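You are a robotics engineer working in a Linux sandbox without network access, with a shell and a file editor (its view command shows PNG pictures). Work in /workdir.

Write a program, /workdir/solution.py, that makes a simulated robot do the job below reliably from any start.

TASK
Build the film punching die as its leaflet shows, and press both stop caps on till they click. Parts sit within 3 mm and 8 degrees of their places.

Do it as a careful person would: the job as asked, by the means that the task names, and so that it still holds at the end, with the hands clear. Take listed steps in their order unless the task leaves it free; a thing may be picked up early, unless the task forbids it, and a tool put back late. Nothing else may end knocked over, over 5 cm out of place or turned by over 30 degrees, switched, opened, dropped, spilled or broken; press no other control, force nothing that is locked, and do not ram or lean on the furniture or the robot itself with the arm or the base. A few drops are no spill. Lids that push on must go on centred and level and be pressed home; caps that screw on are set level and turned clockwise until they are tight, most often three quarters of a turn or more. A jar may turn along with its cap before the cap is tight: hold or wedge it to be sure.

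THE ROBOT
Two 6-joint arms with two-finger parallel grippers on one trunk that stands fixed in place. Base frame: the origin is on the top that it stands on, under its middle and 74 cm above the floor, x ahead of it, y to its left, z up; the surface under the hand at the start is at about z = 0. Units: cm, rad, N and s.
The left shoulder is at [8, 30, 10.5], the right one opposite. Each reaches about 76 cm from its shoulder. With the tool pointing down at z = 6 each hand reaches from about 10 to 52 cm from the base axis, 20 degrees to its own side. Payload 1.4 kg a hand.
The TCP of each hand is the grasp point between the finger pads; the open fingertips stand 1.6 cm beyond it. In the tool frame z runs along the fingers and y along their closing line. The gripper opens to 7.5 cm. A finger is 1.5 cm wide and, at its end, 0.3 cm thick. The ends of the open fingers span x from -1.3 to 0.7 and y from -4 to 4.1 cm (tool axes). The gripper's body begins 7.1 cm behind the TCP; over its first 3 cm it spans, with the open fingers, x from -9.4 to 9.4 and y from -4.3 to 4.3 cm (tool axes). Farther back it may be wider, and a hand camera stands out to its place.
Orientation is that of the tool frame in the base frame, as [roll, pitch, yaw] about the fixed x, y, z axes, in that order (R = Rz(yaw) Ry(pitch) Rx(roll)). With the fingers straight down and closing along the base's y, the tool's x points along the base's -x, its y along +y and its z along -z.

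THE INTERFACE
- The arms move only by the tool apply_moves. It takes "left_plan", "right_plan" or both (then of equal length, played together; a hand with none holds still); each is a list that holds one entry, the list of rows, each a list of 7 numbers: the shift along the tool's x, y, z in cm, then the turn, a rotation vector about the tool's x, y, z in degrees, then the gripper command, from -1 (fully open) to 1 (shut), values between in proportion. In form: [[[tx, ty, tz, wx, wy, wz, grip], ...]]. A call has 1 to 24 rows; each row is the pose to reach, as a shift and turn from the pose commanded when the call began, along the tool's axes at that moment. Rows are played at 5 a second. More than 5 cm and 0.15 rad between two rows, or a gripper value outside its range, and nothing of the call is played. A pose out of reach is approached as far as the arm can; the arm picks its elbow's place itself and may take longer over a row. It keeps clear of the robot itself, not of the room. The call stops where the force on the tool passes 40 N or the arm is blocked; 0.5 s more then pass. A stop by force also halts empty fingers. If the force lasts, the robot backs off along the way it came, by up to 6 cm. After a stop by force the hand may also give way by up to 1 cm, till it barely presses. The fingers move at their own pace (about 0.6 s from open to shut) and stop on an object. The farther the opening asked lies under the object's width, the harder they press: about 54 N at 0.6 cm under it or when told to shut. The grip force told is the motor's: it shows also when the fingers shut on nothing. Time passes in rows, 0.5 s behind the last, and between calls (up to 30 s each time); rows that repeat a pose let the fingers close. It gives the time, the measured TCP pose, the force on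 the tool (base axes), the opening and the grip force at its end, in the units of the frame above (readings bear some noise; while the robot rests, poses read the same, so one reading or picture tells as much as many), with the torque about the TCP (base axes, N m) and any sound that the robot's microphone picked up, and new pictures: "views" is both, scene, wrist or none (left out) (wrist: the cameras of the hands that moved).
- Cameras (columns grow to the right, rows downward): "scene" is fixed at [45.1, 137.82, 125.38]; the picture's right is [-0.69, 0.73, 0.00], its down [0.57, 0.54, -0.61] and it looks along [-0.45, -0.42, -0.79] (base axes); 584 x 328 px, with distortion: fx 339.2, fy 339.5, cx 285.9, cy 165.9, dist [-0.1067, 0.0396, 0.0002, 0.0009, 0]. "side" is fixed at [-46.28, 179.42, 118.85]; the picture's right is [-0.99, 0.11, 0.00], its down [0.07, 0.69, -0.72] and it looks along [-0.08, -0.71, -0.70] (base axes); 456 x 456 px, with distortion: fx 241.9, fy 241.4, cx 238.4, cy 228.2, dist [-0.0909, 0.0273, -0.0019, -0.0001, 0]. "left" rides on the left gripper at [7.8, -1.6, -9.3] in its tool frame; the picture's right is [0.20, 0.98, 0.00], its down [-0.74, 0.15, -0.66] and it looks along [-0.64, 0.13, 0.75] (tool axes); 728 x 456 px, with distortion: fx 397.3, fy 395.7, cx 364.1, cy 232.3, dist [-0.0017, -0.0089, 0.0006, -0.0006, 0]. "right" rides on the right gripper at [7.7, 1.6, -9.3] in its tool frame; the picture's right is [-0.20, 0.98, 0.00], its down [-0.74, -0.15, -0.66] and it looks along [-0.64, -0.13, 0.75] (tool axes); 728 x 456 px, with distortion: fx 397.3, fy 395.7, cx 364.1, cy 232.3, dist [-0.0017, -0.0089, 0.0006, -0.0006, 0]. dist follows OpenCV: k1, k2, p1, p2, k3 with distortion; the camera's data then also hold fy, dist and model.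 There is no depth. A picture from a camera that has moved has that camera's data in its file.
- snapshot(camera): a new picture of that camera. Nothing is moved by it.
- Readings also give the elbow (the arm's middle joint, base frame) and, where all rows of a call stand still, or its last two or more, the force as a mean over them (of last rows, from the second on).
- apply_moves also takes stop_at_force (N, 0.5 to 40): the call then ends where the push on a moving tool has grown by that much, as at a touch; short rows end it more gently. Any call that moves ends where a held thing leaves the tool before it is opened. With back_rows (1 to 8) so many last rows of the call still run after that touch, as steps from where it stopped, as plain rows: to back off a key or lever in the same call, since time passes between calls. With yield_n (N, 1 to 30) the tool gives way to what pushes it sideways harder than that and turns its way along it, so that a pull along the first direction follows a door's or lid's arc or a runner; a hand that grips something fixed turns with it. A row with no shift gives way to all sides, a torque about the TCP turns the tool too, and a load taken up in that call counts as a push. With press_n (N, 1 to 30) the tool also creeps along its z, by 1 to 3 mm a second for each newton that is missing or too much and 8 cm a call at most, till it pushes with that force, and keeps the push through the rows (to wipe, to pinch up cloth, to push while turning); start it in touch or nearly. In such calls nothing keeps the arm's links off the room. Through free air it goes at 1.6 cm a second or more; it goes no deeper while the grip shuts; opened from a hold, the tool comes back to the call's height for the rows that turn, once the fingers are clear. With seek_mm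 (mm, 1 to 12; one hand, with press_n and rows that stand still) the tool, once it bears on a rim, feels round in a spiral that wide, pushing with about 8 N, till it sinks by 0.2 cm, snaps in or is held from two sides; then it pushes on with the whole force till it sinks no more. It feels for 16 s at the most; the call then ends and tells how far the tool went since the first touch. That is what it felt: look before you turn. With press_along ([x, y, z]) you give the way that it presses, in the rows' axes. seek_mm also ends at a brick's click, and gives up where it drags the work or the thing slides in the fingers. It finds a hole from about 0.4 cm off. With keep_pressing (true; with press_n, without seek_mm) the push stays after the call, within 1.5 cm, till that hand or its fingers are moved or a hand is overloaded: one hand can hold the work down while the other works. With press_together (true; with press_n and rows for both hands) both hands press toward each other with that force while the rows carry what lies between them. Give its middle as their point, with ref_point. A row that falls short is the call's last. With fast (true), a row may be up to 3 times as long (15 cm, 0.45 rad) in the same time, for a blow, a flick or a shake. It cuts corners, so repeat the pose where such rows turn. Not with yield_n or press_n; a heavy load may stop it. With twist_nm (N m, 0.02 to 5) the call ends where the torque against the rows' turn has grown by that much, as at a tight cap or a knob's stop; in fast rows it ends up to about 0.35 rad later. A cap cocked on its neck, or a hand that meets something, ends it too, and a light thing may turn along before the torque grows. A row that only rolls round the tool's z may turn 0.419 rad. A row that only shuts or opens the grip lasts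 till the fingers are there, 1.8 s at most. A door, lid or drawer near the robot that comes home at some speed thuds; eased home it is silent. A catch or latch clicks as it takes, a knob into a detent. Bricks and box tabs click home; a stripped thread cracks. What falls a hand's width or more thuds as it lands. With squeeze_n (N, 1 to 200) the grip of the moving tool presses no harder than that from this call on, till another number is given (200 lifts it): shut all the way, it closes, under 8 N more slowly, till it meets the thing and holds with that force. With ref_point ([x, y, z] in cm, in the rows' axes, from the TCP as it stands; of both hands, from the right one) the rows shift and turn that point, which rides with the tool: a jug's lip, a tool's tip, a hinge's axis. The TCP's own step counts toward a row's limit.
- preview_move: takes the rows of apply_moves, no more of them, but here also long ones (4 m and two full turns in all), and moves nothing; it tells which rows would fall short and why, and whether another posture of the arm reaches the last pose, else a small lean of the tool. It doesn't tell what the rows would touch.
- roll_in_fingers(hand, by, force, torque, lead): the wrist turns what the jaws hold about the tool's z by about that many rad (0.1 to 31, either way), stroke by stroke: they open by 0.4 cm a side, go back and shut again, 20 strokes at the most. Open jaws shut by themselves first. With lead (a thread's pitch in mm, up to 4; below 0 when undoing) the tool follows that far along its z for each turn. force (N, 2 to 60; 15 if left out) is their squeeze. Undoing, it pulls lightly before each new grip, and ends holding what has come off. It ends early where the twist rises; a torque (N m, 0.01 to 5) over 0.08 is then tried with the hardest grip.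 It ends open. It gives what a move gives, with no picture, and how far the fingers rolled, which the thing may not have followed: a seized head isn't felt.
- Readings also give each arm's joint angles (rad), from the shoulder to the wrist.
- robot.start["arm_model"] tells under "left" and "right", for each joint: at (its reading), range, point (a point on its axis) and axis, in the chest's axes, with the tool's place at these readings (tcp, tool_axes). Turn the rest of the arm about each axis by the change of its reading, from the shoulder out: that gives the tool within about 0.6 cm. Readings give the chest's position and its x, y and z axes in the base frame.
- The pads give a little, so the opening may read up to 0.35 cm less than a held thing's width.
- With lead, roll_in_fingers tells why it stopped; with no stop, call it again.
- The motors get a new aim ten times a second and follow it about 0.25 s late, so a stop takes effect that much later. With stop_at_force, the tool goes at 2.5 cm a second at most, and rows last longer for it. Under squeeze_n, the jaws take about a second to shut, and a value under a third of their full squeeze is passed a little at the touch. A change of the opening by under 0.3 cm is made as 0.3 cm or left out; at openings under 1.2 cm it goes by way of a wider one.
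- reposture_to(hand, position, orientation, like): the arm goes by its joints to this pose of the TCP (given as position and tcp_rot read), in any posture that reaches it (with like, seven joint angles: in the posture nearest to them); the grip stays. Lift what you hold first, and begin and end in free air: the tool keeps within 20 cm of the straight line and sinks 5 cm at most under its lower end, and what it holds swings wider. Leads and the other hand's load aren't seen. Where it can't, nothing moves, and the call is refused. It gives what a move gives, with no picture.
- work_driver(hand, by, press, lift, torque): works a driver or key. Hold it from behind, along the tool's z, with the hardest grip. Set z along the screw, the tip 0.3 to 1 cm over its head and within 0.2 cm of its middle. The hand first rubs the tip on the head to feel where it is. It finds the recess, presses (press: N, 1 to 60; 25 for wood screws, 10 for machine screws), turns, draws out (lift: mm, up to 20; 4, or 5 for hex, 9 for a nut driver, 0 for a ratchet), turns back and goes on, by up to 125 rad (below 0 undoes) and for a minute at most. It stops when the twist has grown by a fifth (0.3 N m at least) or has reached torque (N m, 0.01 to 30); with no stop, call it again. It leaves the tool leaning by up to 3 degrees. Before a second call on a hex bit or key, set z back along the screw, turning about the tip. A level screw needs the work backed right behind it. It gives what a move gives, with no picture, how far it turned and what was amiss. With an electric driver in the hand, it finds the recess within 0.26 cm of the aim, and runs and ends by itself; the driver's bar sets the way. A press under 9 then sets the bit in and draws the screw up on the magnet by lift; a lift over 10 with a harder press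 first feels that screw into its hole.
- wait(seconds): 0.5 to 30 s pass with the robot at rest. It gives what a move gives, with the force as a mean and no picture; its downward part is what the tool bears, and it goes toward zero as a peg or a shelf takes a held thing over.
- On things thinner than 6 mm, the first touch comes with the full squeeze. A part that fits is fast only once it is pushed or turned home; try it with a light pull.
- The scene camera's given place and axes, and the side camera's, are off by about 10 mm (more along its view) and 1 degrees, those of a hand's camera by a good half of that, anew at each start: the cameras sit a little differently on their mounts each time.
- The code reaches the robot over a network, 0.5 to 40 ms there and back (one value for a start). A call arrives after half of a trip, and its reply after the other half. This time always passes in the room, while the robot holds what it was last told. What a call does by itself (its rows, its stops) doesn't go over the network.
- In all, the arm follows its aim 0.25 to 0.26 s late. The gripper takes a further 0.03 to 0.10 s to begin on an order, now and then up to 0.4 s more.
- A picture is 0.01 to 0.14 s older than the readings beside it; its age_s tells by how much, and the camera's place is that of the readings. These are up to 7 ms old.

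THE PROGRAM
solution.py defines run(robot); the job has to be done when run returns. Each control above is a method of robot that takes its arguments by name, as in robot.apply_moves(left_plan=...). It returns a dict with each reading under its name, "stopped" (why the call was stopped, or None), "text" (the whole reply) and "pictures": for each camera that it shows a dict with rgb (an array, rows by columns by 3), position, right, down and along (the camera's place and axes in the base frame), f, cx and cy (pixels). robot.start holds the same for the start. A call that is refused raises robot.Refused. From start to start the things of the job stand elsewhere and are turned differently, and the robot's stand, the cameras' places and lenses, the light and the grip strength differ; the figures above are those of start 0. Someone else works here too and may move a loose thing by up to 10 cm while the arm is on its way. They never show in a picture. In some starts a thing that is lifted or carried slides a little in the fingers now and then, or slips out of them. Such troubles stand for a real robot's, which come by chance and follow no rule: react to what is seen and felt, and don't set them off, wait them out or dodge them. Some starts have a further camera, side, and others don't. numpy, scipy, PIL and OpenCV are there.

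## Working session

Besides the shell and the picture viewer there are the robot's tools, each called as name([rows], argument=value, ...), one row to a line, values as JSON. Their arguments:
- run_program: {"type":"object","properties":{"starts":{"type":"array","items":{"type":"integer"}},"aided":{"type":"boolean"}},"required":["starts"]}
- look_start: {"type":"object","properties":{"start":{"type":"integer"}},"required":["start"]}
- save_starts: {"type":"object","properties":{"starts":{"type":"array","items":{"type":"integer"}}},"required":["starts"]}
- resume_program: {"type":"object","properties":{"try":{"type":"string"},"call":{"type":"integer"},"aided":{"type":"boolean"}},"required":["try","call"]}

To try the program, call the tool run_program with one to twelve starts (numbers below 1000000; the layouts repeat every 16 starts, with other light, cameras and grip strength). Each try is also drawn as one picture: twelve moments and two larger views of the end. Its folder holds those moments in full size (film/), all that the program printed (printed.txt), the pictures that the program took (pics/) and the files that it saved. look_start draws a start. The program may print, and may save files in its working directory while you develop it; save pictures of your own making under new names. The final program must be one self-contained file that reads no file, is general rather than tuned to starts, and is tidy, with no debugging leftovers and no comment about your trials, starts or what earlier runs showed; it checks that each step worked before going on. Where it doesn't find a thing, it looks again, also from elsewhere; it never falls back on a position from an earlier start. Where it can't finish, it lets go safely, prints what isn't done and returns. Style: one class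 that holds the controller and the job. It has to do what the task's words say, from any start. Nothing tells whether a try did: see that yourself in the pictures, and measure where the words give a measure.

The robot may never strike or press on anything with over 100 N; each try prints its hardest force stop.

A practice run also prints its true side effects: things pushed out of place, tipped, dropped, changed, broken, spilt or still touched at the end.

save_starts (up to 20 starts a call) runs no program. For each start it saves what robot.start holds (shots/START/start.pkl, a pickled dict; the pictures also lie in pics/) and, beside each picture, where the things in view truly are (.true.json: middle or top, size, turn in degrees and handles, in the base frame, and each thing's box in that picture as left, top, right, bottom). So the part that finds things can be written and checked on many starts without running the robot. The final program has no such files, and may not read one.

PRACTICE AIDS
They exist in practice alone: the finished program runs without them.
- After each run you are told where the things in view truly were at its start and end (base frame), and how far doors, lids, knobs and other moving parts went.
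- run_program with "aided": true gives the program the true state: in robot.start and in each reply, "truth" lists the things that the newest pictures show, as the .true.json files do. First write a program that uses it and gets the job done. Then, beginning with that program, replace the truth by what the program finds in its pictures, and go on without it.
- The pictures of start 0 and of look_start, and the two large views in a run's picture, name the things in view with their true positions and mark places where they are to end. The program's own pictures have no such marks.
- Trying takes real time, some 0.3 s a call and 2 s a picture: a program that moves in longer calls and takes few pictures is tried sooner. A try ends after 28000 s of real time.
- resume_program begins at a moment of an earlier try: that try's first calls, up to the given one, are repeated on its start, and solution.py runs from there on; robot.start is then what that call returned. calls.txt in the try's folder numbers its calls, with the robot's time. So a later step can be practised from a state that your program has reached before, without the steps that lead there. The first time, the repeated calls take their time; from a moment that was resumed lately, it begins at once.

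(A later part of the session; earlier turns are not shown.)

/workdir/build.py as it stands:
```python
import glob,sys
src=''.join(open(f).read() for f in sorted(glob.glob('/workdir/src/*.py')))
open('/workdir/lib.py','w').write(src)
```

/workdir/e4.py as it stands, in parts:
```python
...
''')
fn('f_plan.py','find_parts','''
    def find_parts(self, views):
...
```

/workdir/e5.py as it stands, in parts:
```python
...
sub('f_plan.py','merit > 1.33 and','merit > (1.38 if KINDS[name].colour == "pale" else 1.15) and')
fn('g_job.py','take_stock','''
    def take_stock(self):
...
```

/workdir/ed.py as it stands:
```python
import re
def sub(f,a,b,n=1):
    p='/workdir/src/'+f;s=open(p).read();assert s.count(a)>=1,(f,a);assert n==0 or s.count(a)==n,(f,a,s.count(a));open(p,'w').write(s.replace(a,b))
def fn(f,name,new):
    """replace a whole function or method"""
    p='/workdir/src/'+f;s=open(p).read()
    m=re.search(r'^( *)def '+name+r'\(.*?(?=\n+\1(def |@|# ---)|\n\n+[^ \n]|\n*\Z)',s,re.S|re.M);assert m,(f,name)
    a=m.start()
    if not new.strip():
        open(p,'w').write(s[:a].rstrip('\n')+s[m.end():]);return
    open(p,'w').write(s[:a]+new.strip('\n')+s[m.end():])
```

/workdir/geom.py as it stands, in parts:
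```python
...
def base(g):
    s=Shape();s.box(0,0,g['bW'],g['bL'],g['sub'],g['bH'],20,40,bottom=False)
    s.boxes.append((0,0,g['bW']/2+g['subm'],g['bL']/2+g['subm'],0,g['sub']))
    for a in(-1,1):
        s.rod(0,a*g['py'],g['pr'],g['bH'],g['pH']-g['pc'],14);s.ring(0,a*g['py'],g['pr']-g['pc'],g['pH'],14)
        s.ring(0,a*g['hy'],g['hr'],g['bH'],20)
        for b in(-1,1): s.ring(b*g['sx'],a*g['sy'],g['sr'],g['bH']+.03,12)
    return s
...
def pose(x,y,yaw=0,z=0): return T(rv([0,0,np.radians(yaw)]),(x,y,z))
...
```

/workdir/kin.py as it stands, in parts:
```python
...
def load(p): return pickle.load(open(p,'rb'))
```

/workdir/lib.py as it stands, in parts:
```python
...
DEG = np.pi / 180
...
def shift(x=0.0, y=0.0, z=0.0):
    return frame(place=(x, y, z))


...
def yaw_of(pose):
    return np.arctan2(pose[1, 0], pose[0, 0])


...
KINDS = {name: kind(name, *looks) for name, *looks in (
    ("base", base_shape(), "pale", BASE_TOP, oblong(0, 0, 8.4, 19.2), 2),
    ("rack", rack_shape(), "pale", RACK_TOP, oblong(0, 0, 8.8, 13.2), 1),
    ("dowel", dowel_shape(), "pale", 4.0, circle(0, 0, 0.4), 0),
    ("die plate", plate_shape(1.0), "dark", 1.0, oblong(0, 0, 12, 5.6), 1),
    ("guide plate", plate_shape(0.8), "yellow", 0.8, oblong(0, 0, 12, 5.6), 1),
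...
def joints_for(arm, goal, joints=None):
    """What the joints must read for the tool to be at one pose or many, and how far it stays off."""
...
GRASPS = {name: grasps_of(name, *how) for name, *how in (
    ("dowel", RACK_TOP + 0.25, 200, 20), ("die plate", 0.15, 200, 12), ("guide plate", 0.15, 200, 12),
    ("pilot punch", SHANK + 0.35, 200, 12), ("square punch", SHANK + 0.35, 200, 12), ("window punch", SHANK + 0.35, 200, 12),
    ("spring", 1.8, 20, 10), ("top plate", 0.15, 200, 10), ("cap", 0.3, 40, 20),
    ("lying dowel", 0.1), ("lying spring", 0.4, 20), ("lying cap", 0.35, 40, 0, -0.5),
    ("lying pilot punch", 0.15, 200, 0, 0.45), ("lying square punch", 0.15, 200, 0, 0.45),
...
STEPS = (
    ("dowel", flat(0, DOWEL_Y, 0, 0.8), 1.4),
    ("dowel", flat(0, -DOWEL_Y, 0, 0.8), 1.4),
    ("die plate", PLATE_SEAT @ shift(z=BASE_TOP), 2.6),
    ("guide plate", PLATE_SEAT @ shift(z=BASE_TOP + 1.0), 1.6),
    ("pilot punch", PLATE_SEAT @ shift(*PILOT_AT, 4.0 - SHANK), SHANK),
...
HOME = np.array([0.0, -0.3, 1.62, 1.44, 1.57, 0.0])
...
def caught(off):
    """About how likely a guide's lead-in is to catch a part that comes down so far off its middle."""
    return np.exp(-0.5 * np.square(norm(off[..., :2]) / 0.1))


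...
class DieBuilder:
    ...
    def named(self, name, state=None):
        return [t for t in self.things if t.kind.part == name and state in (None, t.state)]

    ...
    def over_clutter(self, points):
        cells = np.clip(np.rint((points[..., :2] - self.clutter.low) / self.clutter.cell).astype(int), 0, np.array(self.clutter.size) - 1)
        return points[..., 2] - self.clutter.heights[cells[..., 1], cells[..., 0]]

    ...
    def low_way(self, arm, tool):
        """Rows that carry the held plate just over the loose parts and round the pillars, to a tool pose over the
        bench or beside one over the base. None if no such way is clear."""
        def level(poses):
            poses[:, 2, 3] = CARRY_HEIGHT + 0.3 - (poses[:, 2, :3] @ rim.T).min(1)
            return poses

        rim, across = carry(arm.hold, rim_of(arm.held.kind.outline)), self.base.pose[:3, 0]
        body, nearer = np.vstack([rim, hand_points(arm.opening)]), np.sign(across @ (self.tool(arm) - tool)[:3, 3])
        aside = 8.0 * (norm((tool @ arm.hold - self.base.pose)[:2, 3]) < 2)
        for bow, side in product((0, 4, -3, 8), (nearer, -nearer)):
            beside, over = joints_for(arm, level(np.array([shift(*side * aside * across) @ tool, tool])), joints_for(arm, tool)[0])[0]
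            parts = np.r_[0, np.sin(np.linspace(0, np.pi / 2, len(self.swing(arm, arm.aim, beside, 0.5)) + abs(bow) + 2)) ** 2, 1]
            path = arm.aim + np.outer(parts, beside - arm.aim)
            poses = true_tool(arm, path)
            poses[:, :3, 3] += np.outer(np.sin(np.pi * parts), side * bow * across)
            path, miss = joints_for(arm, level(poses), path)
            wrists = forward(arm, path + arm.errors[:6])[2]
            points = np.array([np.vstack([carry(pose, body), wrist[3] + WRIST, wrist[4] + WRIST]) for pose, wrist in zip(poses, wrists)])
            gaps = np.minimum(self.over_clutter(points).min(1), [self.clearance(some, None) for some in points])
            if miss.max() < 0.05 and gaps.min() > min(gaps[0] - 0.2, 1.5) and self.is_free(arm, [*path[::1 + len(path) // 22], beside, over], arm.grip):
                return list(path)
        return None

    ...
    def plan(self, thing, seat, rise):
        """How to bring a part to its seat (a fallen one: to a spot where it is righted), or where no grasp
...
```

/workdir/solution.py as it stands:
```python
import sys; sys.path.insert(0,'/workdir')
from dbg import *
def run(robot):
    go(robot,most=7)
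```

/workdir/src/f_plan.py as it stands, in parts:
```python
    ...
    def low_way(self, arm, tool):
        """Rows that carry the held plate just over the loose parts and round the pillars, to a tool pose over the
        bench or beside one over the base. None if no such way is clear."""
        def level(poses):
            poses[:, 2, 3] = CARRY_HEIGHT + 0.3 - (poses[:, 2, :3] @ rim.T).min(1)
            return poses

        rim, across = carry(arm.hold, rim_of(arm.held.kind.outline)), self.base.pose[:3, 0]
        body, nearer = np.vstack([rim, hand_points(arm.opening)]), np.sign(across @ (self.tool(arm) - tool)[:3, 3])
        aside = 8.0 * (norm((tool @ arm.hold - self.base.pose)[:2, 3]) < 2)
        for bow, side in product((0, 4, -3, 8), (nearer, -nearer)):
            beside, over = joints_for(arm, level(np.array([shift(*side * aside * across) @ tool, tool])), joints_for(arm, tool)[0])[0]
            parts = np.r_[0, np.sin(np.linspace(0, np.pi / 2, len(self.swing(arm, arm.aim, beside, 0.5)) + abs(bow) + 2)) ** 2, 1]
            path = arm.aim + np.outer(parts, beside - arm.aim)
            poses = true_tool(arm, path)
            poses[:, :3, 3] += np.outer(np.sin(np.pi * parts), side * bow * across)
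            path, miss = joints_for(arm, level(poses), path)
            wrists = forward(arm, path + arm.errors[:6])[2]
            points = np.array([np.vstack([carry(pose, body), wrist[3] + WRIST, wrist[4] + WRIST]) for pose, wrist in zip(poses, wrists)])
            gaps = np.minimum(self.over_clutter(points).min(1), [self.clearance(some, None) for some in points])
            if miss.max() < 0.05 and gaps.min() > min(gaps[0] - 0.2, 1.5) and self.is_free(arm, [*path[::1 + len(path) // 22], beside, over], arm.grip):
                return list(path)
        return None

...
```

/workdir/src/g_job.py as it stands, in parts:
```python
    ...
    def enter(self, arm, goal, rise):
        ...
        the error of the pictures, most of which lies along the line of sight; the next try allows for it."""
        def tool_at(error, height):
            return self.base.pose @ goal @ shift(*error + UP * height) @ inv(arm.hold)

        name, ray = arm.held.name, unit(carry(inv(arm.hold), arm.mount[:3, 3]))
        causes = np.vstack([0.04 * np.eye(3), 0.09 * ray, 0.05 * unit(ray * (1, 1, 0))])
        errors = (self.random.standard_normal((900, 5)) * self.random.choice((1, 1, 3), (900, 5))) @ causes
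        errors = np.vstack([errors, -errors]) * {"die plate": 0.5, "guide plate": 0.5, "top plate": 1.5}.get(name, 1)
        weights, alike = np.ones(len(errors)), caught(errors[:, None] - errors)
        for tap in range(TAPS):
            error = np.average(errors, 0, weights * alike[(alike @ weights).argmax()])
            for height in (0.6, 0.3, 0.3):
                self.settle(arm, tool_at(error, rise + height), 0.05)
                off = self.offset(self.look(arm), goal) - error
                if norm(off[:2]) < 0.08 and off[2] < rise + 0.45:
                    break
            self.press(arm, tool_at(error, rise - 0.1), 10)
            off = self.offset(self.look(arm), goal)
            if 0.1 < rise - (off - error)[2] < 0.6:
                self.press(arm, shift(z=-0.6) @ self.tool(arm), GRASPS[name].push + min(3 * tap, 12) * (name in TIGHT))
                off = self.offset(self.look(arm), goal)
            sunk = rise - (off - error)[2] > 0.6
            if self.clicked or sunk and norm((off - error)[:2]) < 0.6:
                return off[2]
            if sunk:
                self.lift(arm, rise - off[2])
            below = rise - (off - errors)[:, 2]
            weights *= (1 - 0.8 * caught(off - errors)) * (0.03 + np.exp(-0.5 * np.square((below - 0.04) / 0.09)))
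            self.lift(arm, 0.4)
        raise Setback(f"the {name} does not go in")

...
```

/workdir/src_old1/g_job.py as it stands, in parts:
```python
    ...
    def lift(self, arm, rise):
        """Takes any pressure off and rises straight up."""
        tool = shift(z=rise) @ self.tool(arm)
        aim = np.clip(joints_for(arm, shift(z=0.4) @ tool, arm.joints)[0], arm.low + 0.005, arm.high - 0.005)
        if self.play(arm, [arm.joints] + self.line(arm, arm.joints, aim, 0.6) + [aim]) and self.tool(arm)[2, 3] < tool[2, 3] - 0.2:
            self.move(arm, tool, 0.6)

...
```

View /workdir/v/a.png

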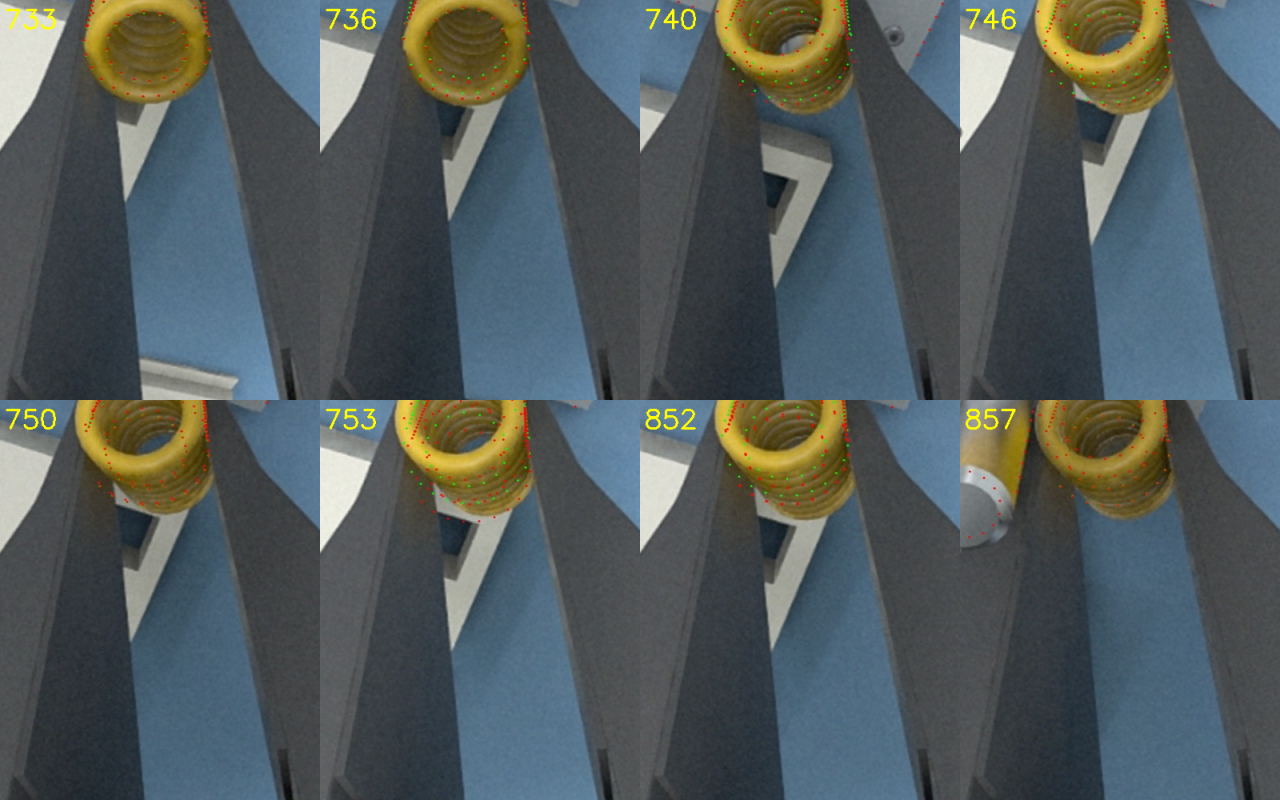

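```bash
cd /workdir && cat > t41.py <<'EOF'
import sys,glob,pickle,inspect,textwrap
from lib import *
import lib
np.set_printoptions(precision=1,suppress=True,linewidth=200)
class Rob:
    def preview_move(s,**k): return {'text':'ok'}
src=textwrap.dedent(inspect.getsource(DieBuilder.low_way)).replace("        if miss.max()","        print('   ',bow,side,'miss',miss.max().round(2),miss.argmax(),len(miss),'gaps',gaps[0].round(2),gaps.min().round(2),gaps.argmin(),'clut',self.over_clutter(points).min().round(1))\n        if miss.max()")
exec(src,lib.__dict__);DieBuilder.low_way=lib.low_way
for d,k in [(a.split(':')[0],int(a.split(':')[1])) for a in sys.argv[1:]]:
    n,B=pickle.load(open(f'runs/{d}/ck_{k}.pkl','rb'))
    B.robot=Rob();B.make_way=lambda a:None
    for t in B.things: t.kind=KINDS[t.name]
    name,seat,rise=STEPS[k]
    th=B.named(name,'loose')[0];place=B.base.pose@seat
    for leg in range(2):
        p=B.plan(th,place,rise);A=p.arm
        tool=shift(z=4.7)@th.pose@GRASPS[name].poses[p.grasp]
        A.joints=joints_for(A,tool)[0];A.aim=joints_for(A,shift(z=.4)@tool)[0];A.hold=inv(GRASPS[name].poses[p.grasp]);A.held=th;th.state='held';A.opening=5.58
        goal=place if p.place.spot is None else p.place.spot
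        w=B.low_way(A,goal@inv(A.hold))
        print(d,name,th.pose[:2,3].round(0),round(yaw_of(th.pose)/DEG),'->',goal[:2,3].round(0),A.hand,p.grasp,A.aim,joints_for(A,goal@inv(A.hold))[0],None if not w else len(w),flush=True)
        A.held=None;th.state='loose';th.pose=goal;th.set_down=True;A.aim=A.joints=HOME
        if p.place.spot is None: break
EOF
python3 t41.py 046_start291:2 046_start301:3; grep -n -B6 -A3 "LOW None" runs/046_start291/log.txt runs/046_start301/log.txt | grep -v "  fit" | cut -c1-200
```

```text
    0 -1.0 miss 0.6 43 45 gaps 3.0 3.0 0 clut 15.6
    0 1.0 miss 0.0 17 46 gaps 3.0 -0.5 33 clut 15.6
    4 -1.0 miss 0.6 47 49 gaps 3.0 3.0 0 clut 3.3
    4 1.0 miss 0.0 23 50 gaps 3.0 -0.25 17 clut 15.6
    -3 -1.0 miss 0.6 46 48 gaps 3.0 2.5 21 clut 15.6
    -3 1.0 miss 0.0 23 49 gaps 3.0 -0.43 30 clut 15.6
    8 -1.0 miss 0.6 51 53 gaps 3.0 -2.69 22 clut -2.7
    8 1.0 miss 0.0 26 54 gaps 3.0 -0.37 30 clut 15.6
046_start291 die plate [14.  2.] 141 -> [28. 11.] left 36 [1.2 0.5 1.5 1.4 1.4 0.4] [ 0.4 -0.1  2.3  0.7  1.3  2. ] None
    0 -1.0 miss 0.6 35 37 gaps 3.0 1.79 24 clut 15.6
    0 1.0 miss 0.0 18 38 gaps 3.0 -0.43 22 clut 15.6
    4 -1.0 miss 0.6 39 41 gaps 3.0 3.0 0 clut 15.6
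    4 1.0 miss 0.0 22 42 gaps 3.0 -0.43 18 clut 15.6
    -3 -1.0 miss 0.6 38 40 gaps 3.0 0.56 20 clut 15.6
    -3 1.0 miss 0.0 21 41 gaps 3.0 -0.53 26 clut 15.6
    8 -1.0 miss 0.6 43 45 gaps 3.0 -0.48 17 clut -0.5
    8 1.0 miss 0.0 23 46 gaps 3.0 0.91 18 clut 13.0
046_start301 guide plate [20. 32.] 173 -> [28. 11.] left 36 [-0.   0.   2.1  1.3  1.6 -0.2] [ 0.4 -0.1  2.3  0.8  1.3  2. ] None
runs/046_start291/log.txt-152-[145] STEP 2 die plate t=226 real 272
runs/046_start291/log.txt-153-[148] PLAN die plate [13.72  2.3 ] left cost 6.8 pitch -0.35 grasp 36 36 
runs/046_start291/log.txt-157-[160] PICKED width 5.58 hold (0.04 -0.00 -0.01|-0.0 -0.0 0.0)
runs/046_start291/log.txt:158:[160] LOW None
--
runs/046_start301/log.txt-143-[181] STEP 3 guide plate t=284 real 363
runs/046_start301/log.txt-144-[183] PLAN guide plate [20.22 32.05] left cost 5.7 pitch -0.35 grasp 36 36 
runs/046_start301/log.txt-148-[195] PICKED width 5.58 hold (-0.00 -0.00 -0.12|-0.0 -0.3 -0.0)
runs/046_start301/log.txt:149:[195] LOW None
runs/046_start301/log.txt-152-[200]   offset [-0.2  -0.07  2.28] hold (0.03 0.06 -0.08|-0.1 -0.1 0.1) 
```

```bash
cd /workdir && cat > t42.py <<'EOF'
import sys,glob,pickle
from lib import *
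np.set_printoptions(precision=2,suppress=True,linewidth=200)
n,B=pickle.load(open('runs/046_start303/ck_2.pkl','rb'))
A=B.arms['left'];name,seat,rise=STEPS[2];print(A.low,A.high)
for g in (5,0,8,36):
    G=GRASPS[name].poses[g];tool=B.base.pose@seat@G
    print(g,GRASPS[name].pitches[g])
    q0=joints_for(A,tool)[0]
    for dx in (0,-8,8):
        for z in (0,3.4,4.3,4.6): print('  ',dx,z,*joints_for(A,shift(dx,0,z)@tool,q0))
EOF
python3 t42.py | head -27
```

```text
[-2.58 -1.54  0.03 -1.54  0.03 -2.06] [3.02 2.06 3.05 1.54 3.11 2.06]
5 0.17
   0 0 [ 0.83  0.16  1.96  0.87  1.43 -0.73] 2.6103022413919867e-06
   0 3.4 [ 0.83  0.13  1.85  1.    1.43 -0.73] 1.8599753772033735e-05
   0 4.3 [ 0.83  0.13  1.82  1.04  1.43 -0.73] 3.4710389149384054e-05
   0 4.6 [ 0.83  0.12  1.81  1.05  1.43 -0.73] 4.205528530403039e-05
   -8 0 [ 1.06 -0.01  2.15  0.83  1.46 -0.51] 0.00019132104192147909
   -8 3.4 [ 1.06 -0.05  2.05  0.97  1.46 -0.51] 0.00024051643743587623
   -8 4.3 [ 1.06 -0.06  2.02  1.01  1.46 -0.51] 0.0002705480035145295
   -8 4.6 [ 1.06 -0.06  2.    1.02  1.46 -0.51] 0.0002829110473634923
   8 0 [ 0.67  0.38  1.67  0.95  1.41 -0.89] 0.0003264758251001141
   8 3.4 [ 0.67  0.35  1.57  1.08  1.41 -0.89] 0.00043905221804227434
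   8 4.3 [ 0.67  0.35  1.54  1.11  1.41 -0.89] 0.0005223145060152743
   8 4.6 [ 0.67  0.35  1.53  1.13  1.41 -0.89] 0.0005581145474233472
0 0.0
   0 0 [ 0.84  0.22  1.91  0.99  1.54 -0.73] 3.274026815315691e-06
   0 3.4 [ 0.84  0.18  1.82  1.12  1.54 -0.73] 1.7691727850358062e-05
   0 4.3 [ 0.84  0.18  1.79  1.15  1.54 -0.73] 3.299079970688027e-05
   0 4.6 [ 0.84  0.18  1.78  1.17  1.54 -0.73] 3.996235480423744e-05
   -8 0 [ 1.07  0.05  2.11  0.96  1.54 -0.5 ] 0.00016767936354538418
   -8 3.4 [ 1.07  0.01  2.01  1.1   1.54 -0.5 ] 0.00021027185399715662
   -8 4.3 [ 1.07  0.01  1.98  1.14  1.54 -0.5 ] 0.00023661669795598306
   -8 4.6 [ 1.07  0.    1.97  1.15  1.54 -0.5 ] 0.00024746648538875643
   8 0 [ 0.68  0.43  1.63  1.06  1.54 -0.89] 0.0003164287999123704
   8 3.4 [ 0.68  0.4   1.53  1.18  1.54 -0.89] 0.0004420680435183999
   8 4.3 [ 0.68  0.4   1.5   1.22  1.54 -0.89] 0.0005320359148079123
   8 4.6 [ 0.68  0.4   1.49  1.23  1.54 -0.89] 0.0005706534394141912
```

```bash
cd /workdir && cat > /tmp/e.py <<'EOF'
import sys; sys.path.insert(0,'/workdir')
from ed import *
sub('f_plan.py',"""            beside, over = joints_for(arm, level(np.array([shift(*side * aside * across) @ tool, tool])), joints_for(arm, tool)[0])[0]
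""","""            ends = joints_for(arm, level(np.array([shift(*side * aside * across) @ tool, tool])), joints_for(arm, tool)[0])[0]
            beside, over = np.clip(ends, arm.low + 0.03, arm.high - 0.03)
""")
sub('g_job.py',"""        weights, alike = np.ones(len(errors)), caught(errors[:, None] - errors)
""","""        weights, alike, slips = np.ones(len(errors)), caught(errors[:, None] - errors), 0
""")
sub('g_job.py',"""            if sunk:
                self.lift(arm, rise - off[2])
""","""            if sunk:
                self.lift(arm, rise - off[2])
                slips += 1
            if slips > 2:
                break
""")
EOF
python3 /tmp/e.py; python3 build.py; python3 t41.py 046_start291:2 046_start301:3; echo 'import sys; sys.path.insert(0,"/workdir")
from e8 import run' > solution.py
```

```text
    0 -1.0 miss 0.0 0 44 gaps 3.0 3.0 0 clut 15.6
046_start291 die plate [14.  2.] 141 -> [28. 11.] left 36 [1.2 0.5 1.5 1.4 1.4 0.4] [ 0.4 -0.1  2.3  0.7  1.3  2. ] 44
    0 -1.0 miss 0.0 16 36 gaps 3.0 2.01 24 clut 15.6
046_start301 guide plate [20. 32.] 173 -> [28. 11.] left 36 [-0.   0.   2.1  1.3  1.6 -0.2] [ 0.4 -0.1  2.3  0.8  1.3  2. ] 36
```

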